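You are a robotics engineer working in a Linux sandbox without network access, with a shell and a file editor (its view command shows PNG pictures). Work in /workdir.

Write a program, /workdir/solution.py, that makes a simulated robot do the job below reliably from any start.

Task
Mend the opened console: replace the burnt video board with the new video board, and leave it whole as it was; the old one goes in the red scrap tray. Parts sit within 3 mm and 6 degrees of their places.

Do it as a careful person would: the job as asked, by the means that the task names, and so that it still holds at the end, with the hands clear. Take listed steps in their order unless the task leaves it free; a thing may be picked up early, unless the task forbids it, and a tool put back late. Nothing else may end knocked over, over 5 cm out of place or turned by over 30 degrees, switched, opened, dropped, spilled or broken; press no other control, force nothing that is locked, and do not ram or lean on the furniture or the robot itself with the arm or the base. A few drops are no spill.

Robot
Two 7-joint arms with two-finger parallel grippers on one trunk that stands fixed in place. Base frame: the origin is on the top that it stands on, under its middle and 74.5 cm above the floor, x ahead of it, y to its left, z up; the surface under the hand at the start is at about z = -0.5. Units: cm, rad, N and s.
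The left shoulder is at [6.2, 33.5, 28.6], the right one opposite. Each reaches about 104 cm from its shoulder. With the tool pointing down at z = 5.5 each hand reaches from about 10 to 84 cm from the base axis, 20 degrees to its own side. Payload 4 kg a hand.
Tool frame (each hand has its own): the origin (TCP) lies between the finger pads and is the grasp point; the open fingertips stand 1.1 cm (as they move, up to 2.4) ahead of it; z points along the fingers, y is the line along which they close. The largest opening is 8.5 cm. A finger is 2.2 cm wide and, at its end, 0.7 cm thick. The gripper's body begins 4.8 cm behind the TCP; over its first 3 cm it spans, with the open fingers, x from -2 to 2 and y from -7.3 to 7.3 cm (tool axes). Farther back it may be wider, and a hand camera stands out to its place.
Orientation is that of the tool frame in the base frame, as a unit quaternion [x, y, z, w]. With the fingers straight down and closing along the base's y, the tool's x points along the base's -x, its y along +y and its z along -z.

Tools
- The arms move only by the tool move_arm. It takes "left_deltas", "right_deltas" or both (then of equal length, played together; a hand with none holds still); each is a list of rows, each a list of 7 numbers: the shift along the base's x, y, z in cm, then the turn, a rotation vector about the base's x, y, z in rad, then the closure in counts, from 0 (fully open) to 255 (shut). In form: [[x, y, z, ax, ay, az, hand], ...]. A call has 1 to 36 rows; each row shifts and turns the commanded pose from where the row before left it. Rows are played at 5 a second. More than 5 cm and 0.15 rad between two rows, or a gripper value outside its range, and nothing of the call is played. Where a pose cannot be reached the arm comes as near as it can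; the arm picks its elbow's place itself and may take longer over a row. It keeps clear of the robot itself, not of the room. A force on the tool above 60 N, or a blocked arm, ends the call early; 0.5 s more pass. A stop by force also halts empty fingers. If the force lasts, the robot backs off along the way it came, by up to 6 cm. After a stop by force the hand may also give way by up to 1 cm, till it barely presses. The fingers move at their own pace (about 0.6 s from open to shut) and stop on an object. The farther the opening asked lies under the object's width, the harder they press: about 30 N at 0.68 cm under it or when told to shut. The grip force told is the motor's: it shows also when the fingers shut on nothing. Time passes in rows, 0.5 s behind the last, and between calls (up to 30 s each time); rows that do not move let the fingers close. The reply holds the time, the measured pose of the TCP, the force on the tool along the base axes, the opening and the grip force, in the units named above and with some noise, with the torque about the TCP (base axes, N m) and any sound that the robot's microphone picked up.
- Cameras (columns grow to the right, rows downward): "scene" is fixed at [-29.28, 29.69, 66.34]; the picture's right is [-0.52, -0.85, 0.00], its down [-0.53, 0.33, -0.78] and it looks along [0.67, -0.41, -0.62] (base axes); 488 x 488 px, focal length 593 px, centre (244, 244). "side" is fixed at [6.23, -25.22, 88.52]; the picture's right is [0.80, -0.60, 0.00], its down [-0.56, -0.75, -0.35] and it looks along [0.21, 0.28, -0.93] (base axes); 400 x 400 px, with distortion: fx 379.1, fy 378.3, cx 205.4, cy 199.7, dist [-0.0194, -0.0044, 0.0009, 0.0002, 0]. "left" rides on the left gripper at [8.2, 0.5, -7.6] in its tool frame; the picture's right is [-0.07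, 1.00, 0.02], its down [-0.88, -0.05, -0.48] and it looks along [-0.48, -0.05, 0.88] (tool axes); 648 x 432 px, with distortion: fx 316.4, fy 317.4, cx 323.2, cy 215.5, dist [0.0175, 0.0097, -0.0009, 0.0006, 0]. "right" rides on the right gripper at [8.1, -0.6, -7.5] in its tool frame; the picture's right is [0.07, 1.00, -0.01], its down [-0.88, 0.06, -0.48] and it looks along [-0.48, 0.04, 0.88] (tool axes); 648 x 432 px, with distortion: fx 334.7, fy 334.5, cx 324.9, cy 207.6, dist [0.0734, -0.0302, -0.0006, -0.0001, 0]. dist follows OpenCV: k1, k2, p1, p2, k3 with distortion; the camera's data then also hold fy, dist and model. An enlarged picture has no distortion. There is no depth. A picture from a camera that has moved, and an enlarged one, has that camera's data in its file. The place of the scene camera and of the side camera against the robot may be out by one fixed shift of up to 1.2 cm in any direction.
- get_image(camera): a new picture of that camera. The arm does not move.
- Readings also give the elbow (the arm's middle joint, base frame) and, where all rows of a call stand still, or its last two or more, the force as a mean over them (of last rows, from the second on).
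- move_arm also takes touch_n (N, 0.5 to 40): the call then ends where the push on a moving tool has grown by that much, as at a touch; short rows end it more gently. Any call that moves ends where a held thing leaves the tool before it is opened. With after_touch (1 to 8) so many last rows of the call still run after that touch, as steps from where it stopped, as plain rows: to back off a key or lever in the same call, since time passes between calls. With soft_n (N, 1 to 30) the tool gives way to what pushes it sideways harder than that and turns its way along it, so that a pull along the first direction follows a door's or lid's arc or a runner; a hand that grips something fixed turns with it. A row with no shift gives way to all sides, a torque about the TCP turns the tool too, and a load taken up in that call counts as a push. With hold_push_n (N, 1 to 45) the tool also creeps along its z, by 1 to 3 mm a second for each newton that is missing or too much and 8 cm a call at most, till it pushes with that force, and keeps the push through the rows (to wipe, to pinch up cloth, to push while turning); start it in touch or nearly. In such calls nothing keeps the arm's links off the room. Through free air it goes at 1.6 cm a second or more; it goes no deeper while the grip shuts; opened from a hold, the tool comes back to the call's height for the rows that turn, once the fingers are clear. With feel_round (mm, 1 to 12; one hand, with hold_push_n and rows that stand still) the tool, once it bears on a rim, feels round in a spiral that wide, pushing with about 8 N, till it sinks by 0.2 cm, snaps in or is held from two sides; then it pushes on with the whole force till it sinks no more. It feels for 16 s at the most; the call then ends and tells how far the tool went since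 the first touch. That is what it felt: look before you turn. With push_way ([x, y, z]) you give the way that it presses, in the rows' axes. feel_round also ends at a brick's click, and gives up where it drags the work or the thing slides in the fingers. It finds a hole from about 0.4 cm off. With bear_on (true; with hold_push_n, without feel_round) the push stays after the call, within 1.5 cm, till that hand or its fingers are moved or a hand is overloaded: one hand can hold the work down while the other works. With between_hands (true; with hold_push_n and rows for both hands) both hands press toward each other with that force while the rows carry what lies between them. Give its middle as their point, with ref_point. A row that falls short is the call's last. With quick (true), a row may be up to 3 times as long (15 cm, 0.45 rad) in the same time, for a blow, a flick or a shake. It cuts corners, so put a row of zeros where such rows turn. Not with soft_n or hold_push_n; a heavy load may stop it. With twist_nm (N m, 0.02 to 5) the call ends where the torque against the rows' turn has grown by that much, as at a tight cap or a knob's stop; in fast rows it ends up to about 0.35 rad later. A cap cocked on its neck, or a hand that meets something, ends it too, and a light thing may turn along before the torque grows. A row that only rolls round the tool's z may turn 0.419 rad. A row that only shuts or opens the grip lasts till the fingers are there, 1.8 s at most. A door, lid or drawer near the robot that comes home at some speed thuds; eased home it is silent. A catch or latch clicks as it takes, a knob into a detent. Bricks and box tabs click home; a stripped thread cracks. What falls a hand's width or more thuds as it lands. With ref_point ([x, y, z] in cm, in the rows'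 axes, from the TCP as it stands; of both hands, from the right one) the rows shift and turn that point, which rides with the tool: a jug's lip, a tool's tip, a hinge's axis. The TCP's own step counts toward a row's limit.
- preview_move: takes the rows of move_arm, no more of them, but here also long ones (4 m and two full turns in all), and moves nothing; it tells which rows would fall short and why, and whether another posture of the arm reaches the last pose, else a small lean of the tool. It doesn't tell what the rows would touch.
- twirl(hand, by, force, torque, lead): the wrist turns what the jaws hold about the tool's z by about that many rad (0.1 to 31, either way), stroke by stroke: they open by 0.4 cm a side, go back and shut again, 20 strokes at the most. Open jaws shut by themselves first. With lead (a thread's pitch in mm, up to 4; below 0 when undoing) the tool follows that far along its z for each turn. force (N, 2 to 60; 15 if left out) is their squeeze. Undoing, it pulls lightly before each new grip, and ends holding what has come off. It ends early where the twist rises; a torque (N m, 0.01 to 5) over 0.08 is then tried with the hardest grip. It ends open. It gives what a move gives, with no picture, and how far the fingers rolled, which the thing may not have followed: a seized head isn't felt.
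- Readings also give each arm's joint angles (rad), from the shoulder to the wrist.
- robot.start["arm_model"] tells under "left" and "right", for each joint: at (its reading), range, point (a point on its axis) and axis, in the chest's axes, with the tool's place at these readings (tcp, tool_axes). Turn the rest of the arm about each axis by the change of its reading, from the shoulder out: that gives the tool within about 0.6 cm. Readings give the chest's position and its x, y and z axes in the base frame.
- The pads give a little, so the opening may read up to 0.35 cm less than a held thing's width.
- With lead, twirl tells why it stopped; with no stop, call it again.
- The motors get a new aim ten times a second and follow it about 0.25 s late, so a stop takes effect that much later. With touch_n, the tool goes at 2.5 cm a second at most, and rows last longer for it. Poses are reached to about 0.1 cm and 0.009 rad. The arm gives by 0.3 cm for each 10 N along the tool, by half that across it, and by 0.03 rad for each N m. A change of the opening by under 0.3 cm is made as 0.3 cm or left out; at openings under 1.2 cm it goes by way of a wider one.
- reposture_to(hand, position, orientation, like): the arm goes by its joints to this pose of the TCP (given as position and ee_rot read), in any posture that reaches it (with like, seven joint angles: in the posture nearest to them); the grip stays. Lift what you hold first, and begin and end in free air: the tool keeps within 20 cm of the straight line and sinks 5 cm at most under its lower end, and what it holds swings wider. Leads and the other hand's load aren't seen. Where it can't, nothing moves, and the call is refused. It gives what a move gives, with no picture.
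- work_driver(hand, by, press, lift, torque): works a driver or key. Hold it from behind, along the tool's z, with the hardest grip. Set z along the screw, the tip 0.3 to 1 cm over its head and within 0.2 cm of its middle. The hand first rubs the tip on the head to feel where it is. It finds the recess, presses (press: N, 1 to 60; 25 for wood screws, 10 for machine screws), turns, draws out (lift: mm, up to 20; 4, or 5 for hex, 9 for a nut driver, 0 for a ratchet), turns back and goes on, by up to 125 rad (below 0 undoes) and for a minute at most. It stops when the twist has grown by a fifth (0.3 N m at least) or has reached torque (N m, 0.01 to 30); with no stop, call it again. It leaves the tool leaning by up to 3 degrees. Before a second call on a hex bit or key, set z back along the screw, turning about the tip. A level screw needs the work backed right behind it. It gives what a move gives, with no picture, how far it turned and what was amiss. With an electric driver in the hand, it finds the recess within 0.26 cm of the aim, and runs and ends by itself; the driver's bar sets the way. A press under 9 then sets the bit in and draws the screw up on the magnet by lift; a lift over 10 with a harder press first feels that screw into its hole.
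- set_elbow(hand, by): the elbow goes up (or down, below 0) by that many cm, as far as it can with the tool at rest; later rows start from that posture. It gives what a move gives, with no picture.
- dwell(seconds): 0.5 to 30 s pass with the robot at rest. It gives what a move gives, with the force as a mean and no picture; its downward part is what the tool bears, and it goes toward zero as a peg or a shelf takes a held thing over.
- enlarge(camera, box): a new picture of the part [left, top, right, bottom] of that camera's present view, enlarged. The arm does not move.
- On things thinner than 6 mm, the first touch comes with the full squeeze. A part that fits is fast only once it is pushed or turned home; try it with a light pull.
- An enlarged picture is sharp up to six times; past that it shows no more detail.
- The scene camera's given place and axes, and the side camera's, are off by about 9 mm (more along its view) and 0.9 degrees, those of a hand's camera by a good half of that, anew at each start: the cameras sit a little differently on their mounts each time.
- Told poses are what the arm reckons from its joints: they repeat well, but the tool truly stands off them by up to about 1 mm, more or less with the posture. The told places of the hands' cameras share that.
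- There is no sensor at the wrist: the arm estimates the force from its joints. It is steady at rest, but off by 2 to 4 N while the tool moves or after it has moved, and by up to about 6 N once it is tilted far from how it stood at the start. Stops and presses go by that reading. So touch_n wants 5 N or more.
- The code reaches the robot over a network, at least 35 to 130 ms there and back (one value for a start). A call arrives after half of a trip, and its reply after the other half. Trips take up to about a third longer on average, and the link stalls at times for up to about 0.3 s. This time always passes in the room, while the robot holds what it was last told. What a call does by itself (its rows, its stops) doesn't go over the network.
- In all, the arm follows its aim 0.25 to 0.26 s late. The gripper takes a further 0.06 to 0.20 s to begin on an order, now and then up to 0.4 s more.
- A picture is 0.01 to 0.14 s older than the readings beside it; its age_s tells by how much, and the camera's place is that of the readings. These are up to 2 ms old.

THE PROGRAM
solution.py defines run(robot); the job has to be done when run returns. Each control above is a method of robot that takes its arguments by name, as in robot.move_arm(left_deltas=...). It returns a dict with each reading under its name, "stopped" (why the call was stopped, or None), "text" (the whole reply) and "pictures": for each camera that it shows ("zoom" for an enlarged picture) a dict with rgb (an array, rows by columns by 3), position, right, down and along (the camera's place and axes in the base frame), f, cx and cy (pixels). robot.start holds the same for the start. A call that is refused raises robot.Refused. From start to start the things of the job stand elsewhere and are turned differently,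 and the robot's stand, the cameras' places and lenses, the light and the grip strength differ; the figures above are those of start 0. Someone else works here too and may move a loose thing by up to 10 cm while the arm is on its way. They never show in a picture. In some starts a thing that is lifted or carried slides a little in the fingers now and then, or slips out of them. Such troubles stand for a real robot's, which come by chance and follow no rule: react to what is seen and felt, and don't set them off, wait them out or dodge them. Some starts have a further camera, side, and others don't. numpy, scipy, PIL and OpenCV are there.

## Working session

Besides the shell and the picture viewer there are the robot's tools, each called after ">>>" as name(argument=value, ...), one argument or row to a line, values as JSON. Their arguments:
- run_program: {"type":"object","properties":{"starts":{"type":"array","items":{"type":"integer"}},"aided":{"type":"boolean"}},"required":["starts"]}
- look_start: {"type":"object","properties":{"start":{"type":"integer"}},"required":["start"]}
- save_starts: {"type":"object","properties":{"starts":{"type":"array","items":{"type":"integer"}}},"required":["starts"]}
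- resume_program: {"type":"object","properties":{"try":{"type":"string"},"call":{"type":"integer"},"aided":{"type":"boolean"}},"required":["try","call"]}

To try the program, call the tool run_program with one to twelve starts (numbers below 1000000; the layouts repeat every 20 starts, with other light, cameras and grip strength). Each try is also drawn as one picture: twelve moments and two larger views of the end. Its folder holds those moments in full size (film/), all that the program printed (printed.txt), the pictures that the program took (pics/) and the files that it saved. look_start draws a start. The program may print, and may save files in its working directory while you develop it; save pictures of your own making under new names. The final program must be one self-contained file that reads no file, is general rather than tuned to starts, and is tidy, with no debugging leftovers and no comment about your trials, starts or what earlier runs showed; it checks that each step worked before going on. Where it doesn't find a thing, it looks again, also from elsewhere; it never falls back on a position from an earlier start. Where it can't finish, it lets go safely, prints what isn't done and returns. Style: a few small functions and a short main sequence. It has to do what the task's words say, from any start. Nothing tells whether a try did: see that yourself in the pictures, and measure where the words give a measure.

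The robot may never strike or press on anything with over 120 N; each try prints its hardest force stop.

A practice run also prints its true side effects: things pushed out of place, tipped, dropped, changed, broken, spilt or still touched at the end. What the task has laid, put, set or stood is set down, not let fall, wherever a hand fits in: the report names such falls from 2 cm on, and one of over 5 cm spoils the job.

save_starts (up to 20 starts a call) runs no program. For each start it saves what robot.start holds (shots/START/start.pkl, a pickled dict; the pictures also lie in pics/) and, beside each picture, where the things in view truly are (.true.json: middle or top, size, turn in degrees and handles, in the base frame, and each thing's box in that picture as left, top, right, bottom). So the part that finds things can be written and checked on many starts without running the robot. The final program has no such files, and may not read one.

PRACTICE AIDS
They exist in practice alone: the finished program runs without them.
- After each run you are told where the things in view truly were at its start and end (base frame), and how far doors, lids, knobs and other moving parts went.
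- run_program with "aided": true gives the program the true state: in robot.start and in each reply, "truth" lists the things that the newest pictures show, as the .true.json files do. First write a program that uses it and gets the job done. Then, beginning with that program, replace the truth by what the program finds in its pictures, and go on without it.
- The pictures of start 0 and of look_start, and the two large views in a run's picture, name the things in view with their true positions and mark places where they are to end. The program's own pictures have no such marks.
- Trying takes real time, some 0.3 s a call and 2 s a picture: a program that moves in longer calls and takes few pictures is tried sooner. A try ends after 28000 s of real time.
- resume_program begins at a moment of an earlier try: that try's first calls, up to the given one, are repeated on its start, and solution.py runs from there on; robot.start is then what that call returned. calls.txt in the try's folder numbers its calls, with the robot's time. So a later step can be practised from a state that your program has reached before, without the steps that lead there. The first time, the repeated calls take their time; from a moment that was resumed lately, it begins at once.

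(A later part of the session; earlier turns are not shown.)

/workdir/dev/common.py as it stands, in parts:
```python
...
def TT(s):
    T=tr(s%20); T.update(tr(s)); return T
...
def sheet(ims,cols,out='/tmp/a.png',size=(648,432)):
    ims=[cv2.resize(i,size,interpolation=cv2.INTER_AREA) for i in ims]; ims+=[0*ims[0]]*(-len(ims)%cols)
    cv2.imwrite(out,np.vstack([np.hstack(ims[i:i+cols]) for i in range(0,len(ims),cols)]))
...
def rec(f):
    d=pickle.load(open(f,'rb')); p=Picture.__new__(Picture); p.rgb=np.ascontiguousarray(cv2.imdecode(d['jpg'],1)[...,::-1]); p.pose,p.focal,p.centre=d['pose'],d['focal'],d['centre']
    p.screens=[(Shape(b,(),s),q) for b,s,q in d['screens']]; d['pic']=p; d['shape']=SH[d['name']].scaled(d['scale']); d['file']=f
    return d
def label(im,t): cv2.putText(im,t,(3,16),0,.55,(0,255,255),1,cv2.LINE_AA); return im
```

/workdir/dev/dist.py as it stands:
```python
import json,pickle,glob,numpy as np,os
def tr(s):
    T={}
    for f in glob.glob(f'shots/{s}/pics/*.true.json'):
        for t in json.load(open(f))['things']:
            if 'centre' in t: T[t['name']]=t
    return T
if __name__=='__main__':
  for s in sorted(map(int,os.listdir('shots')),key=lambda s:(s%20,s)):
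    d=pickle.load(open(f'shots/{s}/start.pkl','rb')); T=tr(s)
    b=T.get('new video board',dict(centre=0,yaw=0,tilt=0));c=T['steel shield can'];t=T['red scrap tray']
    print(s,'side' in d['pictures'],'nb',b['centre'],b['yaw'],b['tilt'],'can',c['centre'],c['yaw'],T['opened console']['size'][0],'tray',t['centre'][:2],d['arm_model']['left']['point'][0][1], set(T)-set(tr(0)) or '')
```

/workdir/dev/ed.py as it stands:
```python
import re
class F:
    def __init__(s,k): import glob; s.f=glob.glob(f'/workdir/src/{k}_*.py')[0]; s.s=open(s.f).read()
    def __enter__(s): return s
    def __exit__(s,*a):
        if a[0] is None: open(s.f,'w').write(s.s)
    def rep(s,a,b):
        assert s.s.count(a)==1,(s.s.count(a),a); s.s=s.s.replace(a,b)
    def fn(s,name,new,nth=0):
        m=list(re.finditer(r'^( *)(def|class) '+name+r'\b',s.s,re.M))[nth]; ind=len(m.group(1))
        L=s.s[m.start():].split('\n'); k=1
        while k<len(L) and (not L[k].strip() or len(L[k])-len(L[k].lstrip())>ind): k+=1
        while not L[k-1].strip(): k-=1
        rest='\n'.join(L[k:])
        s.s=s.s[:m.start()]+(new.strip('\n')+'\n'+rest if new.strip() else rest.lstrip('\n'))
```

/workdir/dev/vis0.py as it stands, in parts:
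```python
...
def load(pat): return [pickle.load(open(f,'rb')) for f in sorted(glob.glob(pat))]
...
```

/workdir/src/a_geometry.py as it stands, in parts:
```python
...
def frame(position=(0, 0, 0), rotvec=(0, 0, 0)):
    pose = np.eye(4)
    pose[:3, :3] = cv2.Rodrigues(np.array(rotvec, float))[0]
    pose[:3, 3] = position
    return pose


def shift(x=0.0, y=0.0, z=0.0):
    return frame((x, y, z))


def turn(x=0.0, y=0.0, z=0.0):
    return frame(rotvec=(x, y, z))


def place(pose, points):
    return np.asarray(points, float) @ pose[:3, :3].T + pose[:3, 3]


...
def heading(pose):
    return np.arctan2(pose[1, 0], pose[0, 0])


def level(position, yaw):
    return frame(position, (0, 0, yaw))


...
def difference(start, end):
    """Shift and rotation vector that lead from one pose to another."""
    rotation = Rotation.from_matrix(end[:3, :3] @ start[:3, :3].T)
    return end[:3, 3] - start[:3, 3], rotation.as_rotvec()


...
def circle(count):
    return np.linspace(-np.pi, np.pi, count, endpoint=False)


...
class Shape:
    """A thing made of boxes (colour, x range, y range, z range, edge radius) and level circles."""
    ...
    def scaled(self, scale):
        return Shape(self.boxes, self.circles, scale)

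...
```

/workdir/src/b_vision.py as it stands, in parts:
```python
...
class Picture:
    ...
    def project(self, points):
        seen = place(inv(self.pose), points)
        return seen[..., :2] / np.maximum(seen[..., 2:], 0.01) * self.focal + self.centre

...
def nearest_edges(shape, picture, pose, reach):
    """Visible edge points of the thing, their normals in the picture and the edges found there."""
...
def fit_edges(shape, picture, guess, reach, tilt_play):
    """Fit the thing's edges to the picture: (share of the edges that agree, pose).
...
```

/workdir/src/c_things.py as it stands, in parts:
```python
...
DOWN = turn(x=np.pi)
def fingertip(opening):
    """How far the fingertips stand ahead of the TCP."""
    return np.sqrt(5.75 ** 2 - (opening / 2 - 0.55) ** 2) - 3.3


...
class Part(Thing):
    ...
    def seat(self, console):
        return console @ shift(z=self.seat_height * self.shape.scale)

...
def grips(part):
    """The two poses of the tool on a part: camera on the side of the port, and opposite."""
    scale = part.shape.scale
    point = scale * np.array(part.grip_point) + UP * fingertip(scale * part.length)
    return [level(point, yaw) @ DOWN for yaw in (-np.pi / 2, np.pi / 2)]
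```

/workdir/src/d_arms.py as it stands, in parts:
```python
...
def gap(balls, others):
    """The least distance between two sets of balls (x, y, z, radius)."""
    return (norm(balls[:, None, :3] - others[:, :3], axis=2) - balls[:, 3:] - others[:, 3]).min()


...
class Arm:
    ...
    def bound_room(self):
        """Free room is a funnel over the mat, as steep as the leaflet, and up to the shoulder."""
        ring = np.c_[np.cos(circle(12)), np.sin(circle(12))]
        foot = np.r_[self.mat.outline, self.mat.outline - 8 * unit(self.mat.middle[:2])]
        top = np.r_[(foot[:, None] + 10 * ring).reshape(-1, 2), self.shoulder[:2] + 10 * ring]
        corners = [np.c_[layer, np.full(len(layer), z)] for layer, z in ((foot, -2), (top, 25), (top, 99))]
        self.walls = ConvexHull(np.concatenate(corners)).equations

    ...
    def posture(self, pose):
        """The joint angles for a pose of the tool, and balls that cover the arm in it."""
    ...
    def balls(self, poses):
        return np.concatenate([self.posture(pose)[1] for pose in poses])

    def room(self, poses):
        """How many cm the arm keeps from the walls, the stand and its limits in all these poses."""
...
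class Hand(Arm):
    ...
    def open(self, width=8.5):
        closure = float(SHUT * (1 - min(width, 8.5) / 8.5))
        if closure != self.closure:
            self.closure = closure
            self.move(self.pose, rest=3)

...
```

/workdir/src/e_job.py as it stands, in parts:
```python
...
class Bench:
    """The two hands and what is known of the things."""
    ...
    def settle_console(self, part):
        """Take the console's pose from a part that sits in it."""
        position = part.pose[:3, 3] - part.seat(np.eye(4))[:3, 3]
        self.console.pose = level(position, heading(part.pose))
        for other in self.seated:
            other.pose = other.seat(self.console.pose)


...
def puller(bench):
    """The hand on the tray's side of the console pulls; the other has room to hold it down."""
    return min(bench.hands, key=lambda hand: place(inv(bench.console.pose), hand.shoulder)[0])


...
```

```bash
cd /workdir && cp -r src src_014 && cat >> dev/common.py <<'E'
class FakeRobot:
    Refused=KeyError
    def __init__(s,n): s.start=pickle.load(open(f'/workdir/shots/{n}/start.pkl','rb'))
def bench_of(n):
    b=Bench(FakeRobot(n)); T=TT(n); t=T['steel shield can']; sc=t['size'][0]/5.4
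    for h in b.hands: h.bound_room()
    for th in (b.console,b.new,*b.seated): th.shape=th.shape.scaled(sc)
    b.can.pose=level((*t['centre'][:2],t['foot_top_z'][0]),np.radians(t['yaw'])); b.settle_console(b.can)
    b.mat.height=b.console.pose[2,3]-1.7*sc
    return b,T
E
cat > /tmp/br.py <<'E'
exec(open('/workdir/dev/common.py').read())
def dist(shape,pose,points):
    p=place(inv(pose),points)[...,None,:]
    return norm(np.maximum(np.maximum(shape.low-p,p-shape.high),0),axis=-1).min(-1)
for n in list(range(20))+[31,38,51,58]:
    b,T=bench_of(n); P=puller(b); H=P.other
    out=[]
    for part in (b.can,b.burnt):
        gs=grips(part); k=np.argmax([P.room([part.pose@g])-.5*i for i,g in enumerate(gs)]); pp=part.pose@gs[k]
        pb=P.balls([pp,shift(z=2)@pp])
        for xy in ((5.5,3.2),(3.7,3.3),(3,3.8)):
            spot=b.console.pose@frame(b.console.shape.scale*np.array([*xy,0]))
            best=None
            for lean in (0.4,0.5,0.6,0.7):
              for way in np.arange(0,2.2,.3):
                for roll in circle(16):
                    pose=spot@turn(z=way)@turn(y=lean)@turn(z=roll)@DOWN@shift(z=-fingertip(0))
                    q,bl=H.posture(pose)
                    v=(H.room([pose])+1,gap(bl,pb)+2,(dist(b.console.shape,b.console.pose,bl[:,:3])-bl[:,3]).min()+2,15*(q[5]-.2))
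                    if best is None or min(v)>min(best[0]): best=(v,lean,way)
            out.append('g%d r%.1f g%.1f c%.1f q%.1f l%.1f w%.1f |'%(k,best[0][0]-1,best[0][1]-2,best[0][2]-2,best[0][3]/15+.2,*best[1:]))
    print(n,P.side[0],*out[:3],'\n    ',*out[3:],flush=True)
E
python /tmp/br.py
```

```text
0 l g0 r4.0 g2.6 c2.9 q0.8 l0.7 w0.3 | g0 r3.8 g2.0 c2.7 q0.9 l0.7 w0.6 | g0 r3.4 g2.1 c2.6 q0.9 l0.7 w0.6 | 
     g0 r4.0 g2.3 c2.9 q0.8 l0.7 w0.3 | g0 r2.7 g2.2 c1.7 q1.0 l0.7 w0.9 | g0 r4.0 g1.6 c1.8 q0.9 l0.7 w0.6 |
1 l g0 r4.0 g2.6 c2.5 q0.8 l0.7 w0.6 | g0 r4.0 g2.4 c2.3 q0.8 l0.7 w0.6 | g0 r4.0 g2.6 c2.3 q0.8 l0.7 w0.6 | 
     g0 r4.0 g2.0 c2.5 q0.8 l0.7 w0.6 | g0 r4.0 g1.7 c1.8 q0.8 l0.6 w0.9 | g0 r4.0 g2.1 c2.3 q0.8 l0.7 w0.6 |
2 l g0 r4.0 g2.9 c2.7 q0.8 l0.7 w0.3 | g0 r4.0 g2.2 c2.5 q0.9 l0.7 w0.6 | g0 r4.0 g2.4 c2.4 q0.9 l0.7 w0.6 | 
     g0 r3.8 g2.6 c2.8 q0.8 l0.7 w0.3 | g0 r4.0 g1.8 c1.6 q0.9 l0.7 w0.6 | g0 r4.0 g1.8 c2.4 q0.9 l0.7 w0.6 |
3 l g0 r4.0 g2.4 c2.6 q0.9 l0.7 w0.6 | g0 r4.0 g2.2 c2.5 q0.9 l0.7 w0.6 | g0 r4.0 g2.5 c2.3 q0.9 l0.7 w0.6 | 
     g0 r4.0 g2.2 c2.0 q0.8 l0.6 w0.6 | g0 r4.0 g1.6 c2.5 q0.9 l0.7 w0.6 | g0 r4.0 g1.9 c2.3 q0.9 l0.7 w0.6 |
4 l g0 r4.0 g2.8 c3.0 q0.9 l0.7 w0.3 | g0 r4.0 g2.4 c2.3 q1.0 l0.7 w0.6 | g0 r4.0 g2.7 c2.2 q1.0 l0.7 w0.6 | 
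     g0 r4.0 g3.1 c2.7 q0.9 l0.7 w0.3 | g0 r4.0 g1.8 c2.3 q1.0 l0.7 w0.6 | g0 r4.0 g2.2 c2.2 q1.0 l0.7 w0.6 |
5 l g0 r4.0 g3.0 c2.7 q0.9 l0.7 w0.3 | g0 r3.3 g2.4 c2.3 q1.1 l0.7 w0.6 | g0 r2.9 g2.6 c2.3 q1.1 l0.7 w0.6 | 
     g0 r4.0 g2.9 c2.7 q0.9 l0.7 w0.3 | g0 r3.1 g1.7 c1.8 q1.1 l0.6 w0.9 | g0 r2.9 g2.1 c2.3 q1.1 l0.7 w0.6 |
6 l g0 r3.5 g2.6 c2.5 q0.8 l0.7 w0.6 | g0 r3.1 g2.4 c2.3 q0.8 l0.7 w0.6 | g0 r3.2 g2.6 c2.3 q0.8 l0.7 w0.6 | 
     g0 r3.5 g2.0 c2.5 q0.8 l0.7 w0.6 | g0 r4.0 g1.7 c1.8 q0.8 l0.6 w0.9 | g0 r3.2 g2.1 c2.3 q0.8 l0.7 w0.6 |
7 l g0 r4.0 g2.6 c2.5 q0.9 l0.7 w0.6 | g0 r4.0 g2.4 c2.3 q0.9 l0.7 w0.6 | g0 r4.0 g2.6 c2.3 q0.9 l0.7 w0.6 | 
     g0 r3.1 g2.9 c2.7 q0.8 l0.7 w0.3 | g0 r4.0 g1.7 c1.8 q1.0 l0.6 w0.9 | g0 r4.0 g2.1 c2.3 q0.9 l0.7 w0.6 |
8 l g0 r4.0 g2.2 c2.3 q0.7 l0.6 w0.6 | g0 r4.0 g2.0 c2.7 q0.8 l0.7 w0.6 | g0 r4.0 g2.1 c2.2 q0.9 l0.6 w0.9 | 
     g0 r4.0 g2.7 c2.1 q0.8 l0.7 w0.6 | g0 r4.0 g2.3 c1.7 q1.1 l0.7 w1.2 | g0 r4.0 g1.6 c2.1 q1.0 l0.7 w0.9 |
9 l g0 r4.0 g2.9 c2.7 q0.8 l0.7 w0.3 | g0 r4.0 g2.3 c2.4 q0.9 l0.7 w0.6 | g0 r4.0 g2.6 c2.3 q1.0 l0.7 w0.6 | 
     g0 r4.0 g2.8 c2.7 q0.8 l0.7 w0.3 | g0 r4.0 g1.7 c1.9 q1.0 l0.6 w0.9 | g0 r4.0 g2.0 c2.3 q1.0 l0.7 w0.6 |
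10 l g0 r4.0 g2.9 c2.7 q0.9 l0.7 w0.3 | g0 r4.0 g2.2 c2.5 q1.1 l0.7 w0.6 | g0 r3.6 g2.4 c2.4 q1.1 l0.7 w0.6 | 
     g0 r4.0 g2.6 c2.8 q0.9 l0.7 w0.3 | g0 r4.0 g1.8 c1.6 q1.1 l0.7 w0.6 | g0 r3.6 g1.8 c2.4 q1.1 l0.7 w0.6 |
11 l g0 r4.0 g1.3 c1.3 q0.6 l0.5 w1.5 | g0 r2.7 g1.4 c1.1 q0.4 l0.5 w1.2 | g0 r3.2 g1.3 c1.5 q0.5 l0.5 w1.2 | 
     g0 r4.0 g1.1 c1.3 q0.6 l0.5 w1.5 | g0 r2.7 g1.0 c1.1 q0.4 l0.5 w1.2 | g0 r3.2 g1.1 c1.5 q0.5 l0.5 w1.2 |
12 l g0 r4.0 g2.8 c3.0 q0.8 l0.7 w0.3 | g0 r4.0 g2.4 c2.3 q1.0 l0.7 w0.6 | g0 r4.0 g2.7 c2.2 q1.0 l0.7 w0.6 | 
     g0 r4.0 g3.1 c2.7 q0.8 l0.7 w0.3 | g0 r4.0 g1.8 c2.3 q1.0 l0.7 w0.6 | g0 r4.0 g2.2 c2.2 q1.0 l0.7 w0.6 |
13 l g0 r4.0 g2.8 c2.7 q0.8 l0.7 w0.3 | g0 r4.0 g2.2 c2.5 q0.9 l0.7 w0.6 | g0 r4.0 g2.5 c2.3 q0.9 l0.7 w0.6 | 
     g0 r4.0 g2.7 c2.7 q0.8 l0.7 w0.3 | g0 r4.0 g1.6 c2.5 q0.9 l0.7 w0.6 | g0 r4.0 g1.9 c2.3 q0.9 l0.7 w0.6 |
14 l g0 r4.0 g2.9 c2.7 q1.2 l0.7 w0.3 | g0 r3.4 g2.3 c2.4 q1.3 l0.7 w0.6 | g0 r3.2 g2.6 c2.3 q1.3 l0.7 w0.6 | 
     g0 r4.0 g2.8 c2.7 q1.2 l0.7 w0.3 | g0 r3.3 g1.7 c1.9 q1.3 l0.6 w0.9 | g0 r3.2 g2.0 c2.3 q1.3 l0.7 w0.6 |
15 l g0 r4.0 g2.6 c2.5 q0.9 l0.7 w0.6 | g0 r4.0 g2.4 c2.3 q0.9 l0.7 w0.6 | g0 r4.0 g2.6 c2.3 q0.9 l0.7 w0.6 | 
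     g0 r4.0 g2.0 c2.5 q0.9 l0.7 w0.6 | g0 r4.0 g1.7 c1.8 q0.9 l0.6 w0.9 | g0 r4.0 g2.1 c2.3 q0.9 l0.7 w0.6 |
16 l g0 r4.0 g2.2 c2.3 q0.7 l0.6 w0.6 | g0 r4.0 g2.0 c2.7 q0.8 l0.7 w0.6 | g0 r4.0 g2.1 c2.2 q0.8 l0.6 w0.9 | 
     g0 r4.0 g2.7 c2.1 q0.8 l0.7 w0.6 | g0 r4.0 g2.3 c1.7 q1.1 l0.7 w1.2 | g0 r4.0 g1.6 c2.1 q0.9 l0.7 w0.9 |
17 l g0 r4.0 g2.2 c2.3 q0.8 l0.6 w0.6 | g0 r4.0 g2.0 c2.7 q0.9 l0.7 w0.6 | g0 r4.0 g2.1 c2.2 q0.9 l0.6 w0.9 | 
     g0 r4.0 g2.7 c2.1 q0.9 l0.7 w0.6 | g0 r3.8 g2.2 c1.7 q1.0 l0.7 w0.9 | g0 r3.3 g1.6 c2.1 q1.0 l0.7 w0.9 |
18 l g1 r3.5 g0.2 c0.5 q0.8 l0.7 w1.5 | g1 r0.6 g-0.3 c1.1 q0.5 l0.6 w1.2 | g1 r1.1 g-0.9 c1.1 q0.5 l0.6 w1.2 | 
     g1 r3.6 g0.2 c0.7 q0.5 l0.5 w1.2 | g1 r0.6 g-0.3 c1.1 q0.5 l0.6 w1.2 | g1 r4.0 g-0.8 c2.8 q0.3 l0.4 w0.9 |
19 l g0 r4.0 g2.6 c2.5 q0.8 l0.7 w0.6 | g0 r4.0 g2.4 c2.3 q0.8 l0.7 w0.6 | g0 r4.0 g2.6 c2.3 q0.8 l0.7 w0.6 | 
     g0 r4.0 g2.0 c2.5 q0.8 l0.7 w0.6 | g0 r4.0 g1.7 c1.8 q0.8 l0.6 w0.9 | g0 r4.0 g2.1 c2.3 q0.8 l0.7 w0.6 |
31 l g0 r4.0 g1.3 c1.3 q0.6 l0.5 w1.5 | g0 r2.7 g1.4 c1.1 q0.4 l0.5 w1.2 | g0 r3.2 g1.3 c1.5 q0.5 l0.5 w1.2 | 
     g0 r4.0 g1.1 c1.3 q0.6 l0.5 w1.5 | g0 r2.7 g1.0 c1.1 q0.4 l0.5 w1.2 | g0 r3.2 g1.1 c1.5 q0.5 l0.5 w1.2 |
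38 l g1 r3.5 g0.2 c0.5 q0.8 l0.7 w1.5 | g1 r0.7 g-0.3 c1.1 q0.5 l0.6 w1.2 | g1 r1.2 g-0.9 c1.1 q0.5 l0.6 w1.2 | 
     g1 r3.7 g0.2 c0.7 q0.5 l0.5 w1.2 | g1 r0.7 g-0.3 c1.1 q0.5 l0.6 w1.2 | g1 r4.0 g-0.8 c2.8 q0.3 l0.4 w0.9 |
51 l g0 r4.0 g1.3 c1.3 q0.6 l0.5 w1.5 | g0 r2.7 g1.4 c1.1 q0.4 l0.5 w1.2 | g0 r3.2 g1.3 c1.5 q0.5 l0.5 w1.2 | 
     g0 r4.0 g1.1 c1.3 q0.6 l0.5 w1.5 | g0 r2.7 g1.0 c1.1 q0.4 l0.5 w1.2 | g0 r3.2 g1.1 c1.5 q0.5 l0.5 w1.2 |
58 l g1 r3.1 g0.2 c0.5 q0.8 l0.7 w1.5 | g1 r0.7 g-0.3 c1.1 q0.5 l0.6 w1.2 | g1 r1.2 g-0.9 c1.1 q0.5 l0.6 w1.2 | 
     g1 r3.7 g0.2 c0.7 q0.5 l0.5 w1.2 | g1 r0.7 g-0.3 c1.1 q0.5 l0.6 w1.2 | g1 r4.0 g-0.8 c2.8 q0.3 l0.4 w0.9 |
```

```bash
cd /workdir && cat > /tmp/q7.py <<'E'
exec(open('/workdir/dev/common.py').read())
for n in range(60):
    b,T=bench_of(n); t=T.get('new video board')
    s='%2d yaw %4.0f'%(n,np.degrees(heading(b.console.pose)))
    N=level(np.array(t['centre'])-(0,0,.67),np.radians(t['yaw']))
    for h in b.hands:
        for g in grips(b.new):
            p=b.new.seat(b.console.pose)@g
            s+=' | %s seat %5.2f r%4.1f new %5.2f r%5.1f'%(h.side[0],h.posture(p)[0][6],h.room([p]),h.posture(N@g)[0][6],h.room([N@g]))
    print(s, 'tilt',t.get('tilt'))
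E
python /tmp/q7.py
```

```text
 0 yaw  -75 | l seat  1.75 r 4.0 new -0.23 r  4.0 | l seat -1.39 r 4.0 new  2.92 r -2.9 | r seat  2.48 r 3.6 new -1.32 r  4.0 | r seat -0.66 r 4.0 new  1.82 r  4.0 tilt 0
 1 yaw -102 | l seat  2.30 r 4.0 new -1.82 r  4.0 | l seat -0.84 r 4.0 new  1.32 r  4.0 | r seat  2.20 r 4.0 new  0.59 r  4.0 | r seat -0.94 r 4.0 new -2.55 r  2.6 tilt 0
 2 yaw  -88 | l seat  2.12 r 4.0 new  2.63 r  1.4 | l seat -1.02 r 4.0 new -0.51 r  4.0 | r seat  2.38 r 4.0 new  2.25 r  4.0 | r seat -0.76 r 4.0 new -0.89 r  4.0 tilt 17
 3 yaw  -93 | l seat  2.25 r 4.0 new -0.92 r  4.0 | l seat -0.89 r 4.0 new  2.22 r  4.0 | r seat  2.26 r 4.0 new -0.56 r  4.0 | r seat -0.88 r 4.0 new  2.58 r  2.0 tilt 0
 4 yaw  -78 | l seat  2.05 r 4.0 new -3.06 r -5.0 | l seat -1.09 r 4.0 new  0.09 r  4.0 | r seat  2.43 r 4.0 new  1.78 r  4.0 | r seat -0.71 r 4.0 new -1.36 r  4.0 tilt 0
 5 yaw  -81 | l seat  2.03 r 4.0 new  0.71 r  4.0 | l seat -1.11 r 4.0 new -2.43 r  4.0 | r seat  2.60 r 1.8 new -2.06 r  4.0 | r seat -0.54 r 4.0 new  1.08 r  4.0 tilt 0
 6 yaw -104 | l seat  2.41 r 4.0 new -1.96 r  4.0 | l seat -0.73 r 4.0 new  1.18 r  4.0 | r seat  2.04 r 4.0 new  0.64 r  4.0 | r seat -1.10 r 4.0 new -2.50 r  3.3 tilt 0
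 7 yaw  -94 | l seat  2.26 r 4.0 new  0.93 r  4.0 | l seat -0.88 r 4.0 new -2.21 r  4.0 | r seat  2.29 r 4.0 new -2.24 r  4.0 | r seat -0.85 r 4.0 new  0.90 r  4.0 tilt 0
 8 yaw -101 | l seat  2.33 r 4.0 new  1.27 r  4.0 | l seat -0.81 r 4.0 new -1.87 r  4.0 | r seat  2.23 r 4.0 new -2.48 r  3.7 | r seat -0.91 r 4.0 new  0.67 r  4.0 tilt 0
 9 yaw  -74 | l seat  1.75 r 4.0 new -1.57 r  4.0 | l seat -1.39 r 4.0 new  1.57 r  4.0 | r seat  2.56 r 2.5 new  0.29 r  4.0 | r seat -0.58 r 4.0 new -2.85 r -2.0 tilt 0
10 yaw  -75 | l seat  2.00 r 4.0 new  2.30 r  4.0 | l seat -1.15 r 4.0 new -0.84 r  2.5 | r seat  2.56 r 2.5 new  2.62 r  1.5 | r seat -0.59 r 4.0 new -0.52 r  2.5 tilt 0
11 yaw -164 | l seat -2.40 r 4.0 new  1.71 r  4.0 | l seat  0.75 r 4.0 new -1.43 r  4.0 | r seat  1.08 r 4.0 new  2.90 r -2.7 | r seat -2.06 r 4.0 new -0.24 r  4.0 tilt 0
12 yaw  -79 | l seat  1.89 r 4.0 new  1.99 r  4.0 | l seat -1.25 r 4.0 new -1.15 r  3.9 | r seat  2.51 r 3.1 new  3.04 r -4.8 | r seat -0.63 r 4.0 new -0.10 r  3.9 tilt 0
13 yaw  -88 | l seat  2.05 r 4.0 new -1.66 r  4.0 | l seat -1.09 r 4.0 new  1.48 r  4.0 | r seat  2.39 r 4.0 new  0.27 r  4.0 | r seat -0.76 r 4.0 new -2.87 r -2.3 tilt 0
14 yaw  -60 | l seat  1.68 r 4.0 new  1.79 r  3.5 | l seat -1.46 r 4.0 new -1.35 r  3.5 | r seat  3.03 r-4.6 new -2.95 r -3.5 | r seat -0.11 r 4.0 new  0.19 r  4.0 tilt 0
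15 yaw  -88 | l seat  2.12 r 4.0 new  0.62 r  4.0 | l seat -1.02 r 4.0 new -2.52 r  3.0 | r seat  2.23 r 4.0 new -2.14 r  4.0 | r seat -0.91 r 4.0 new  1.00 r  4.0 tilt 10
16 yaw -102 | l seat  2.36 r 4.0 new -0.04 r  4.0 | l seat -0.78 r 4.0 new  3.10 r -5.7 | r seat  2.11 r 4.0 new -1.24 r  4.0 | r seat -1.03 r 4.0 new  1.90 r  4.0 tilt 0
17 yaw  -96 | l seat  2.28 r 4.0 new  1.42 r  4.0 | l seat -0.86 r 4.0 new -1.72 r  4.0 | r seat  2.28 r 4.0 new -2.84 r -1.8 | r seat -0.86 r 4.0 new  0.30 r  4.0 tilt 0
18 yaw -152 | l seat -2.51 r 3.2 new  0.58 r  4.0 | l seat  0.63 r 4.0 new -2.56 r  2.4 | r seat  1.12 r 4.0 new -2.28 r  4.0 | r seat -2.02 r 4.0 new  0.86 r  4.0 tilt 0
19 yaw  -98 | l seat  2.23 r 4.0 new -0.19 r  1.6 | l seat -0.92 r 4.0 new  2.96 r -3.5 | r seat  2.12 r 4.0 new -1.09 r  1.6 | r seat -1.02 r 4.0 new  2.06 r  4.0 tilt 0
20 yaw  -75 | l seat  1.75 r 4.0 new -0.23 r  4.0 | l seat -1.39 r 4.0 new  2.91 r -2.9 | r seat  2.48 r 3.6 new -1.33 r  4.0 | r seat -0.66 r 4.0 new  1.81 r  4.0 tilt 0
21 yaw -102 | l seat  2.30 r 4.0 new -1.82 r  4.0 | l seat -0.84 r 4.0 new  1.32 r  4.0 | r seat  2.20 r 4.0 new  0.59 r  4.0 | r seat -0.94 r 4.0 new -2.55 r  2.6 tilt 0
22 yaw  -88 | l seat  2.12 r 4.0 new  2.61 r  1.6 | l seat -1.02 r 4.0 new -0.53 r  4.0 | r seat  2.38 r 4.0 new  2.27 r  4.0 | r seat -0.76 r 4.0 new -0.87 r  4.0 tilt 17
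23 yaw  -93 | l seat  2.25 r 4.0 new -0.92 r  4.0 | l seat -0.89 r 4.0 new  2.22 r  4.0 | r seat  2.26 r 4.0 new -0.56 r  4.0 | r seat -0.88 r 4.0 new  2.58 r  2.1 tilt 0
24 yaw  -78 | l seat  2.05 r 4.0 new -3.06 r -5.0 | l seat -1.09 r 4.0 new  0.08 r  4.0 | r seat  2.43 r 4.0 new  1.78 r  4.0 | r seat -0.71 r 4.0 new -1.36 r  4.0 tilt 0
25 yaw  -81 | l seat  2.03 r 4.0 new  0.71 r  4.0 | l seat -1.11 r 4.0 new -2.43 r  4.0 | r seat  2.60 r 1.8 new -2.06 r  4.0 | r seat -0.54 r 4.0 new  1.08 r  4.0 tilt 0
26 yaw -104 | l seat  2.41 r 4.0 new -1.96 r  4.0 | l seat -0.73 r 4.0 new  1.18 r  4.0 | r seat  2.04 r 4.0 new  0.64 r  4.0 | r seat -1.10 r 4.0 new -2.50 r  3.3 tilt 0
27 yaw  -94 | l seat  2.26 r 4.0 new  0.93 r  4.0 | l seat -0.88 r 4.0 new -2.21 r  4.0 | r seat  2.29 r 4.0 new -2.24 r  4.0 | r seat -0.85 r 4.0 new  0.90 r  4.0 tilt 0
28 yaw -101 | l seat  2.33 r 4.0 new  1.27 r  4.0 | l seat -0.81 r 4.0 new -1.87 r  4.0 | r seat  2.23 r 4.0 new -2.48 r  3.7 | r seat -0.91 r 4.0 new  0.67 r  4.0 tilt 0
29 yaw  -74 | l seat  1.75 r 4.0 new -1.57 r  4.0 | l seat -1.39 r 4.0 new  1.57 r  4.0 | r seat  2.56 r 2.5 new  0.29 r  4.0 | r seat -0.59 r 4.0 new -2.85 r -2.0 tilt 0
30 yaw  -75 | l seat  1.99 r 4.0 new  2.30 r  4.0 | l seat -1.15 r 4.0 new -0.84 r  1.6 | r seat  2.56 r 2.5 new  2.62 r  1.5 | r seat -0.59 r 4.0 new -0.52 r  1.6 tilt 0
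31 yaw -164 | l seat -2.40 r 4.0 new  1.71 r  4.0 | l seat  0.75 r 4.0 new -1.43 r  4.0 | r seat  1.08 r 4.0 new  2.90 r -2.7 | r seat -2.06 r 4.0 new -0.24 r  4.0 tilt 0
32 yaw  -79 | l seat  1.89 r 4.0 new  1.99 r  4.0 | l seat -1.25 r 4.0 new -1.15 r  4.0 | r seat  2.51 r 3.1 new  3.04 r -4.8 | r seat -0.63 r 4.0 new -0.10 r  4.0 tilt 0
33 yaw  -88 | l seat  2.05 r 4.0 new -1.65 r  4.0 | l seat -1.09 r 4.0 new  1.50 r  4.0 | r seat  2.39 r 4.0 new  0.25 r  4.0 | r seat -0.76 r 4.0 new -2.89 r -2.6 tilt 0
34 yaw  -60 | l seat  1.68 r 4.0 new  1.79 r  3.5 | l seat -1.46 r 4.0 new -1.35 r  3.5 | r seat  3.03 r-4.6 new -2.95 r -3.5 | r seat -0.11 r 4.0 new  0.19 r  4.0 tilt 0
35 yaw  -88 | l seat  2.12 r 4.0 new  0.62 r  4.0 | l seat -1.02 r 4.0 new -2.52 r  3.0 | r seat  2.23 r 4.0 new -2.14 r  4.0 | r seat -0.91 r 4.0 new  1.00 r  4.0 tilt 10
36 yaw -102 | l seat  2.36 r 4.0 new -0.04 r  4.0 | l seat -0.78 r 4.0 new  3.10 r -5.7 | r seat  2.11 r 4.0 new -1.24 r  4.0 | r seat -1.03 r 4.0 new  1.90 r  4.0 tilt 0
37 yaw  -96 | l seat  2.28 r 4.0 new  1.42 r  4.0 | l seat -0.86 r 4.0 new -1.72 r  4.0 | r seat  2.28 r 4.0 new -2.84 r -1.8 | r seat -0.86 r 4.0 new  0.30 r  4.0 tilt 0
38 yaw -152 | l seat -2.50 r 3.3 new  0.58 r  4.0 | l seat  0.64 r 4.0 new -2.56 r  2.4 | r seat  1.12 r 4.0 new -2.29 r  4.0 | r seat -2.02 r 4.0 new  0.86 r  4.0 tilt 0
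39 yaw  -98 | l seat  2.23 r 4.0 new -0.19 r  1.1 | l seat -0.92 r 4.0 new  2.95 r -3.5 | r seat  2.12 r 4.0 new -1.09 r  1.1 | r seat -1.02 r 4.0 new  2.06 r  3.6 tilt 0
40 yaw  -75 | l seat  1.75 r 4.0 new -0.23 r  4.0 | l seat -1.39 r 4.0 new  2.91 r -2.9 | r seat  2.48 r 3.6 new -1.33 r  4.0 | r seat -0.66 r 4.0 new  1.81 r  4.0 tilt 0
41 yaw -102 | l seat  2.30 r 4.0 new -1.82 r  4.0 | l seat -0.84 r 4.0 new  1.32 r  4.0 | r seat  2.20 r 4.0 new  0.59 r  4.0 | r seat -0.94 r 4.0 new -2.55 r  2.6 tilt 0
42 yaw  -88 | l seat  2.12 r 4.0 new  2.61 r  1.6 | l seat -1.02 r 4.0 new -0.53 r  4.0 | r seat  2.38 r 4.0 new  2.27 r  4.0 | r seat -0.76 r 4.0 new -0.87 r  4.0 tilt 17
43 yaw  -93 | l seat  2.25 r 4.0 new -0.92 r  4.0 | l seat -0.89 r 4.0 new  2.22 r  4.0 | r seat  2.26 r 4.0 new -0.56 r  4.0 | r seat -0.88 r 4.0 new  2.58 r  2.1 tilt 0
44 yaw  -78 | l seat  2.05 r 4.0 new -3.06 r -5.0 | l seat -1.09 r 4.0 new  0.08 r  4.0 | r seat  2.43 r 4.0 new  1.78 r  4.0 | r seat -0.71 r 4.0 new -1.36 r  4.0 tilt 0
45 yaw  -81 | l seat  2.03 r 4.0 new  0.71 r  4.0 | l seat -1.11 r 4.0 new -2.43 r  4.0 | r seat  2.60 r 1.8 new -2.06 r  4.0 | r seat -0.54 r 4.0 new  1.08 r  4.0 tilt 0
46 yaw -104 | l seat  2.41 r 4.0 new -1.96 r  4.0 | l seat -0.73 r 4.0 new  1.18 r  4.0 | r seat  2.04 r 4.0 new  0.64 r  4.0 | r seat -1.10 r 4.0 new -2.50 r  3.3 tilt 0
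47 yaw  -94 | l seat  2.26 r 4.0 new  0.93 r  4.0 | l seat -0.88 r 4.0 new -2.21 r  4.0 | r seat  2.29 r 4.0 new -2.24 r  4.0 | r seat -0.85 r 4.0 new  0.90 r  4.0 tilt 0
48 yaw -101 | l seat  2.33 r 4.0 new  1.27 r  4.0 | l seat -0.81 r 4.0 new -1.87 r  4.0 | r seat  2.23 r 4.0 new -2.48 r  3.7 | r seat -0.91 r 4.0 new  0.67 r  4.0 tilt 0
49 yaw  -74 | l seat  1.75 r 4.0 new -1.57 r  4.0 | l seat -1.39 r 4.0 new  1.57 r  4.0 | r seat  2.56 r 2.5 new  0.29 r  4.0 | r seat -0.59 r 4.0 new -2.85 r -2.0 tilt 0
50 yaw  -75 | l seat  1.99 r 4.0 new  2.30 r  4.0 | l seat -1.15 r 4.0 new -0.84 r  3.5 | r seat  2.56 r 2.5 new  2.62 r  1.5 | r seat -0.59 r 4.0 new -0.52 r  3.5 tilt 0
51 yaw -164 | l seat -2.40 r 4.0 new  1.71 r  4.0 | l seat  0.75 r 4.0 new -1.43 r  4.0 | r seat  1.08 r 4.0 new  2.90 r -2.7 | r seat -2.06 r 4.0 new -0.24 r  4.0 tilt 0
52 yaw  -79 | l seat  1.89 r 4.0 new  1.99 r  4.0 | l seat -1.25 r 4.0 new -1.15 r  4.0 | r seat  2.51 r 3.1 new  3.04 r -4.8 | r seat -0.63 r 4.0 new -0.10 r  4.0 tilt 0
53 yaw  -88 | l seat  2.05 r 4.0 new -1.65 r  4.0 | l seat -1.09 r 4.0 new  1.50 r  4.0 | r seat  2.39 r 4.0 new  0.25 r  4.0 | r seat -0.76 r 4.0 new -2.89 r -2.6 tilt 0
54 yaw  -60 | l seat  1.68 r 4.0 new  1.79 r  3.5 | l seat -1.46 r 4.0 new -1.35 r  3.4 | r seat  3.03 r-4.6 new -2.95 r -3.5 | r seat -0.11 r 4.0 new  0.19 r  3.4 tilt 0
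55 yaw  -88 | l seat  2.12 r 4.0 new  0.62 r  4.0 | l seat -1.02 r 4.0 new -2.52 r  3.0 | r seat  2.23 r 4.0 new -2.14 r  4.0 | r seat -0.91 r 4.0 new  1.00 r  4.0 tilt 10
56 yaw -102 | l seat  2.36 r 4.0 new -0.04 r  4.0 | l seat -0.78 r 4.0 new  3.10 r -5.7 | r seat  2.11 r 4.0 new -1.24 r  4.0 | r seat -1.03 r 4.0 new  1.90 r  4.0 tilt 0
57 yaw  -96 | l seat  2.28 r 4.0 new  1.42 r  4.0 | l seat -0.86 r 4.0 new -1.72 r  4.0 | r seat  2.28 r 4.0 new -2.84 r -1.8 | r seat -0.86 r 4.0 new  0.30 r  4.0 tilt 0
58 yaw -152 | l seat -2.50 r 3.2 new  0.58 r  4.0 | l seat  0.64 r 4.0 new -2.56 r  2.4 | r seat  1.12 r 4.0 new -2.29 r  4.0 | r seat -2.02 r 4.0 new  0.86 r  4.0 tilt 0
59 yaw  -98 | l seat  2.23 r 4.0 new -0.19 r  2.3 | l seat -0.92 r 4.0 new  2.95 r -3.5 | r seat  2.12 r 4.0 new -1.09 r  2.3 | r seat -1.02 r 4.0 new  2.06 r  4.0 tilt 0
```

```bash
cd /workdir && python - <<'E'
import sys; sys.path.insert(0,'/workdir/dev')
from ed import F
with F('b') as f:
    f.rep('def fit_edges(shape, picture, guess, reach, tilt_play):','def fit_edges(shape, picture, guess, reach, free_axes):')
    f.rep('''    The guess may be off by reach (cm) and tilted by tilt_play (rad).
    """
    play = np.array([1, 1, 1, tilt_play, tilt_play, 0.3])
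''','''    The guess may be off by reach and turned about its free axes, such as "xz".
    """
    play = np.array([1, 1, 1] + [0.3 if axis in free_axes else 0.002 for axis in "xyz"])
''')
E
cat > /tmp/ih.py <<'E'
exec(open('/workdir/dev/common.py').read())
def fingers(width,a,b):
    half=width/2
    return Shape([("grey", (-a, a), sides, (-4, fingertip(width) + b), 0) for sides in ((half - 0.05, half + 1), (-half - 1, 0.05 - half))]+ [("grey", (-2, 2), (-7.3, 7.3), (-9, -2), 0)])
for r in sorted(glob.glob('runs/01[34]_start[0-6]')):
    prev=None; print(r)
    for f in sorted(glob.glob(r+'/*measure_new.pkl')):
        d=rec(f)
        if not d['held']: prev=None; continue
        H=d['hand']
        if prev is None: prev=inv(H)@d['before']; print('  start',prev[:3,3], 'rev' if prev[1,0]<0 else 'std')
        s=''
        for a,b in ((1.2,.1),(1.05,-.1)):
          d['pic'].screens=[(fingers(3.2*d['scale'],a,b),H)]
          for ax in ('','x'):
            sh,p=fit_edges(d['shape'],d['pic'],H@prev,.12 if not ax else .25,ax); g=inv(H)@p
            s+=' | %.2f [%5.2f %5.2f %5.2f] %4.1f'%(sh,*(g[:3,3]-prev[:3,3]),np.degrees(difference(prev,g)[1][1]))
        print(' ',f.split('/')[-1][:3],s)
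E
python /tmp/ih.py
```

```text
runs/013_start0
  start [ 0.581 -0.167  3.141] rev
  149  | 0.53 [ 0.02 -0.06 -0.12] -0.0 | 0.90 [-0.04  0.17 -0.07] -2.1 | 0.52 [ 0.03 -0.05 -0.13] -0.0 | 0.90 [-0.04  0.17 -0.07] -2.2
  155  | 0.75 [ 0.04  0.16 -0.06] -0.0 | 0.80 [ 0.01  0.16 -0.06] -1.8 | 0.75 [ 0.03  0.16 -0.06] -0.0 | 0.80 [ 0.00  0.16 -0.06] -1.8
  158  | 0.49 [ 0.02 -0.02 -0.08] -0.0 | 0.83 [-0.02  0.18 -0.05] -1.5 | 0.49 [ 0.02 -0.03 -0.07] -0.0 | 0.82 [-0.02  0.18 -0.05] -1.5
  160  | 0.71 [ 0.01  0.17 -0.07] -0.0 | 0.77 [-0.02  0.16 -0.07] -1.7 | 0.50 [ 0.07  0.07 -0.15] -0.0 | 0.78 [-0.02  0.16 -0.07] -1.8
runs/013_start1
runs/014_start1
  start [0.602 0.014 2.921] rev
  177  | 0.89 [ 0.05 -0.02 -0.05] -0.0 | 0.96 [ 0.03 -0.02 -0.05] -1.5 | 0.90 [ 0.04 -0.02 -0.04] -0.0 | 0.96 [ 0.03 -0.02 -0.05] -1.5
  184  | 0.78 [ 0.15 -0.00 -0.02] -0.0 | 0.84 [ 0.12 -0.01 -0.01] -1.4 | 0.78 [ 0.15 -0.00 -0.02] -0.0 | 0.84 [ 0.12 -0.01 -0.01] -1.4
  187  | 0.77 [ 0.12 -0.01 -0.03] -0.0 | 0.85 [ 0.09 -0.01 -0.03] -1.5 | 0.78 [ 0.12 -0.01 -0.03] -0.0 | 0.86 [ 0.09 -0.01 -0.02] -1.5
  189  | 0.76 [ 0.11  0.00  0.01] -0.0 | 0.80 [ 0.08 -0.00  0.01] -1.5 | 0.76 [ 0.11  0.00  0.01] -0.0 | 0.80 [ 0.08 -0.00  0.01] -1.5
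runs/014_start2
  start [-0.662  0.019  2.87 ] std
  173  | 0.93 [ 0.02 -0.03 -0.02]  0.0 | 0.94 [ 0.05 -0.03 -0.04]  0.9 | 0.90 [ 0.02 -0.03 -0.02]  0.0 | 0.93 [ 0.05 -0.03 -0.04]  0.9
  179  | 0.74 [ 0.05 -0.03 -0.03]  0.0 | 0.78 [ 0.07 -0.03 -0.06]  0.6 | 0.78 [ 0.05 -0.03 -0.04]  0.0 | 0.80 [ 0.07 -0.03 -0.05]  0.6
  182  | 0.75 [ 0.08 -0.02 -0.08]  0.0 | 0.74 [ 0.10 -0.02 -0.10]  0.5 | 0.75 [ 0.07 -0.02 -0.07]  0.0 | 0.75 [ 0.08 -0.02 -0.09]  0.4
  184  | 0.80 [ 0.06 -0.03 -0.09]  0.0 | 0.80 [ 0.08 -0.03 -0.10]  0.5 | 0.79 [ 0.06 -0.03 -0.08]  0.0 | 0.81 [ 0.08 -0.03 -0.10]  0.4
  191  | 0.76 [ 0.04 -0.02 -0.03]  0.0 | 0.80 [ 0.07 -0.02 -0.04]  0.8 | 0.78 [ 0.04 -0.03 -0.02]  0.0 | 0.81 [ 0.06 -0.03 -0.03]  0.7
  194  | 0.78 [ 0.07 -0.03 -0.02]  0.0 | 0.78 [ 0.10 -0.03 -0.04]  0.4 | 0.79 [ 0.06 -0.03 -0.00]  0.0 | 0.78 [ 0.08 -0.03 -0.02]  0.2
  196  | 0.81 [ 0.04 -0.02 -0.06] -0.0 | 0.83 [ 0.02 -0.02 -0.05] -0.3 | 0.81 [ 0.03 -0.02 -0.05] -0.0 | 0.83 [ 0.01 -0.02 -0.03] -0.4
  203  | 0.77 [ 0.04 -0.02 -0.03]  0.0 | 0.81 [ 0.08 -0.02 -0.05]  0.9 | 0.78 [ 0.04 -0.03 -0.02]  0.0 | 0.79 [ 0.07 -0.02 -0.04]  0.8
  206  | 0.75 [ 0.08 -0.06 -0.09]  0.0 | 0.74 [ 0.09 -0.06 -0.09]  0.1 | 0.74 [ 0.07 -0.06 -0.07]  0.0 | 0.73 [ 0.07 -0.06 -0.08]  0.1
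  208  | 0.85 [ 0.08 -0.06 -0.07]  0.0 | 0.84 [ 0.09 -0.06 -0.07]  0.1 | 0.83 [ 0.08 -0.06 -0.06]  0.0 | 0.82 [ 0.08 -0.06 -0.07]  0.1
  210  | 0.76 [ 0.07 -0.02 -0.05]  0.0 | 0.75 [ 0.08 -0.02 -0.05]  0.1 | 0.75 [ 0.06 -0.02 -0.03]  0.0 | 0.76 [ 0.06 -0.02 -0.03]  0.0
  212  | 0.81 [ 0.08 -0.05 -0.07] -0.0 | 0.80 [ 0.08 -0.05 -0.06] -0.1 | 0.79 [ 0.07 -0.05 -0.05] -0.0 | 0.78 [ 0.06 -0.05 -0.05] -0.1
  214  | 0.78 [ 0.08 -0.02 -0.08] -0.0 | 0.78 [ 0.07 -0.02 -0.08] -0.2 | 0.77 [ 0.07 -0.02 -0.07] -0.0 | 0.78 [ 0.06 -0.02 -0.06] -0.3
runs/014_start3
  start [0.672 0.053 2.945] rev
  228  | 0.87 [-0.00 -0.06  0.00] -0.0 | 0.96 [-0.02 -0.06 -0.00] -1.7 | 0.87 [-0.00 -0.06  0.00] -0.0 | 0.96 [-0.02 -0.06  0.00] -1.7
  235  | 0.81 [ 0.00 -0.04 -0.04] -0.0 | 0.88 [-0.02 -0.04 -0.04] -1.4 | 0.82 [ 0.00 -0.04 -0.04] -0.0 | 0.89 [-0.02 -0.04 -0.04] -1.4
  238  | 0.78 [-0.01 -0.03 -0.04] -0.0 | 0.85 [-0.04 -0.03 -0.03] -1.3 | 0.79 [-0.01 -0.03 -0.03] -0.0 | 0.85 [-0.04 -0.03 -0.03] -1.3
  240  | 0.79 [ 0.00 -0.05 -0.04] -0.0 | 0.88 [-0.02 -0.04 -0.03] -1.5 | 0.80 [ 0.00 -0.05 -0.04] -0.0 | 0.89 [-0.02 -0.04 -0.03] -1.4
  242  | 0.76 [-0.03 -0.04 -0.03] -0.0 | 0.81 [-0.05 -0.04 -0.03] -1.4 | 0.76 [-0.03 -0.04 -0.02] -0.0 | 0.81 [-0.05 -0.04 -0.02] -1.3
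runs/014_start4
  start [0.639 0.008 2.898] rev
  182  | 0.86 [-0.00  0.00  0.02] -0.0 | 0.97 [-0.03 -0.00  0.02] -1.7 | 0.86 [-0.00  0.00  0.02] -0.0 | 0.98 [-0.03 -0.00  0.02] -1.7
  190  | 0.78 [ 0.06 -0.01 -0.00] -0.0 | 0.82 [ 0.03 -0.02  0.00] -1.3 | 0.79 [ 0.05 -0.01 -0.00] -0.0 | 0.82 [ 0.03 -0.02  0.00] -1.3
  193  | 0.76 [ 0.04  0.01 -0.02] -0.0 | 0.82 [ 0.02  0.00 -0.01] -1.2 | 0.77 [ 0.04  0.01 -0.02] -0.0 | 0.82 [ 0.02  0.00 -0.01] -1.2
  195  | 0.74 [ 0.04  0.00  0.01] -0.0 | 0.76 [ 0.02  0.00  0.01] -1.3 | 0.75 [ 0.04  0.00  0.01] -0.0 | 0.77 [ 0.02  0.00  0.01] -1.2
runs/014_start5
  start [0.618 0.032 2.95 ] rev
  202  | 0.85 [-0.01 -0.06 -0.03] -0.0 | 0.98 [-0.04 -0.06 -0.03] -1.8 | 0.86 [-0.02 -0.06 -0.03] -0.0 | 0.98 [-0.04 -0.06 -0.03] -1.8
  208  | 0.75 [ 0.04 -0.11 -0.04] -0.0 | 0.79 [ 0.00 -0.11 -0.03] -1.7 | 0.75 [ 0.04 -0.11 -0.04] -0.0 | 0.80 [ 0.00 -0.11 -0.03] -1.7
  211  | 0.78 [ 0.05 -0.07 -0.06] -0.0 | 0.83 [ 0.02 -0.07 -0.06] -1.7 | 0.78 [ 0.05 -0.07 -0.06] -0.0 | 0.83 [ 0.02 -0.07 -0.06] -1.7
  213  | 0.79 [ 0.04 -0.07 -0.05] -0.0 | 0.79 [ 0.01 -0.07 -0.04] -1.7 | 0.79 [ 0.04 -0.07 -0.05] -0.0 | 0.80 [ 0.01 -0.07 -0.04] -1.7
runs/014_start6
  start [0.625 0.074 2.999] rev
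  179  | 0.93 [ 0.06 -0.06 -0.00] -0.0 | 0.94 [ 0.04 -0.06  0.01] -1.3 | 0.94 [ 0.06 -0.06  0.01] -0.0 | 0.94 [ 0.03 -0.06  0.01] -1.3
  186  | 0.73 [ 0.05 -0.07 -0.04] -0.0 | 0.84 [ 0.02 -0.07 -0.03] -1.7 | 0.74 [ 0.05 -0.07 -0.04] -0.0 | 0.85 [ 0.02 -0.07 -0.04] -1.6
  189  | 0.77 [ 0.06 -0.04 -0.04] -0.0 | 0.83 [ 0.03 -0.04 -0.02] -1.6 | 0.77 [ 0.06 -0.04 -0.03] -0.0 | 0.83 [ 0.03 -0.04 -0.02] -1.6
  191  | 0.73 [ 0.05 -0.07 -0.03] -0.0 | 0.76 [ 0.02 -0.07 -0.02] -1.6 | 0.73 [ 0.05 -0.07 -0.03] -0.0 | 0.77 [ 0.02 -0.07 -0.03] -1.5
```

```bash
cd /workdir && cat > /tmp/mf.py <<'E'
exec(open('/workdir/dev/common.py').read())
names='cx cy ct bx by0 by1 bt br px py0 py1 pt hx hy hr'.split()
v0=np.array([2.2,1.5,.16,1.6,-.21,1.2,1.34,.08,.82,-1.5,-.54,.85,1.7,-.8,.21])
def model(v,s):
    cx,cy,ct,bx,by0,by1,bt,br,px,py0,py1,pt,hx,hy,hr=v
    return Shape([('blue',(-cx,cx),(-cy,cy),(0,ct),0),('cream',(-bx,bx),(by0,by1),(ct-.01,bt),br),('grey',(-px,px),(py0,py1),(ct,pt),0)],[(-hx,hy,ct,hr),(hx,hy,ct,hr)],s)
R=[]
for f in sorted(glob.glob('runs/01[34]_start*/*measure_new.pkl')):
    d=rec(f)
    if d['err']!='None' or ('start2/' in f and d['held'] and int(f.split('/')[-1][:3])>175): continue
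    d['ax']='' if d['held'] else 'z'; d['p']=d['after']; R.append(d)
print(len(R))
ims=[]
for d in R[::6][:6]:
    sh,p=fit_edges(d['shape'],d['pic'],d['p'],.1,d['ax'])
    pts,nor,tar,clear=nearest_edges(d['shape'],d['pic'],p,.06); u=d['pic'].project(place(p,pts)); g=((u-tar)*nor).sum(1)
    im=cv2.resize(d['pic'].rgb[...,::-1],None,fx=2,fy=2,interpolation=cv2.INTER_CUBIC); im=(255*(im/255)**.7).astype(np.uint8)
    for a,b,c in zip(u,g,clear): cv2.circle(im,tuple(np.round((a*2+.5)*16).astype(int)),24,(128,128,128) if not c else (0,255,0) if abs(b)<.025 else (0,0,255),-1,cv2.LINE_AA,4)
    c=(u.mean(0)*2).astype(int); c=np.clip(c,(450,300),(1296-450,864-300)); ims.append(label(im[c[1]-300:c[1]+300,c[0]-450:c[0]+450].copy(),d['file'][5:]+' %.2f'%sh))
sheet(ims,2,size=(750,500))
E
python /tmp/mf.py
```

```text
63
```

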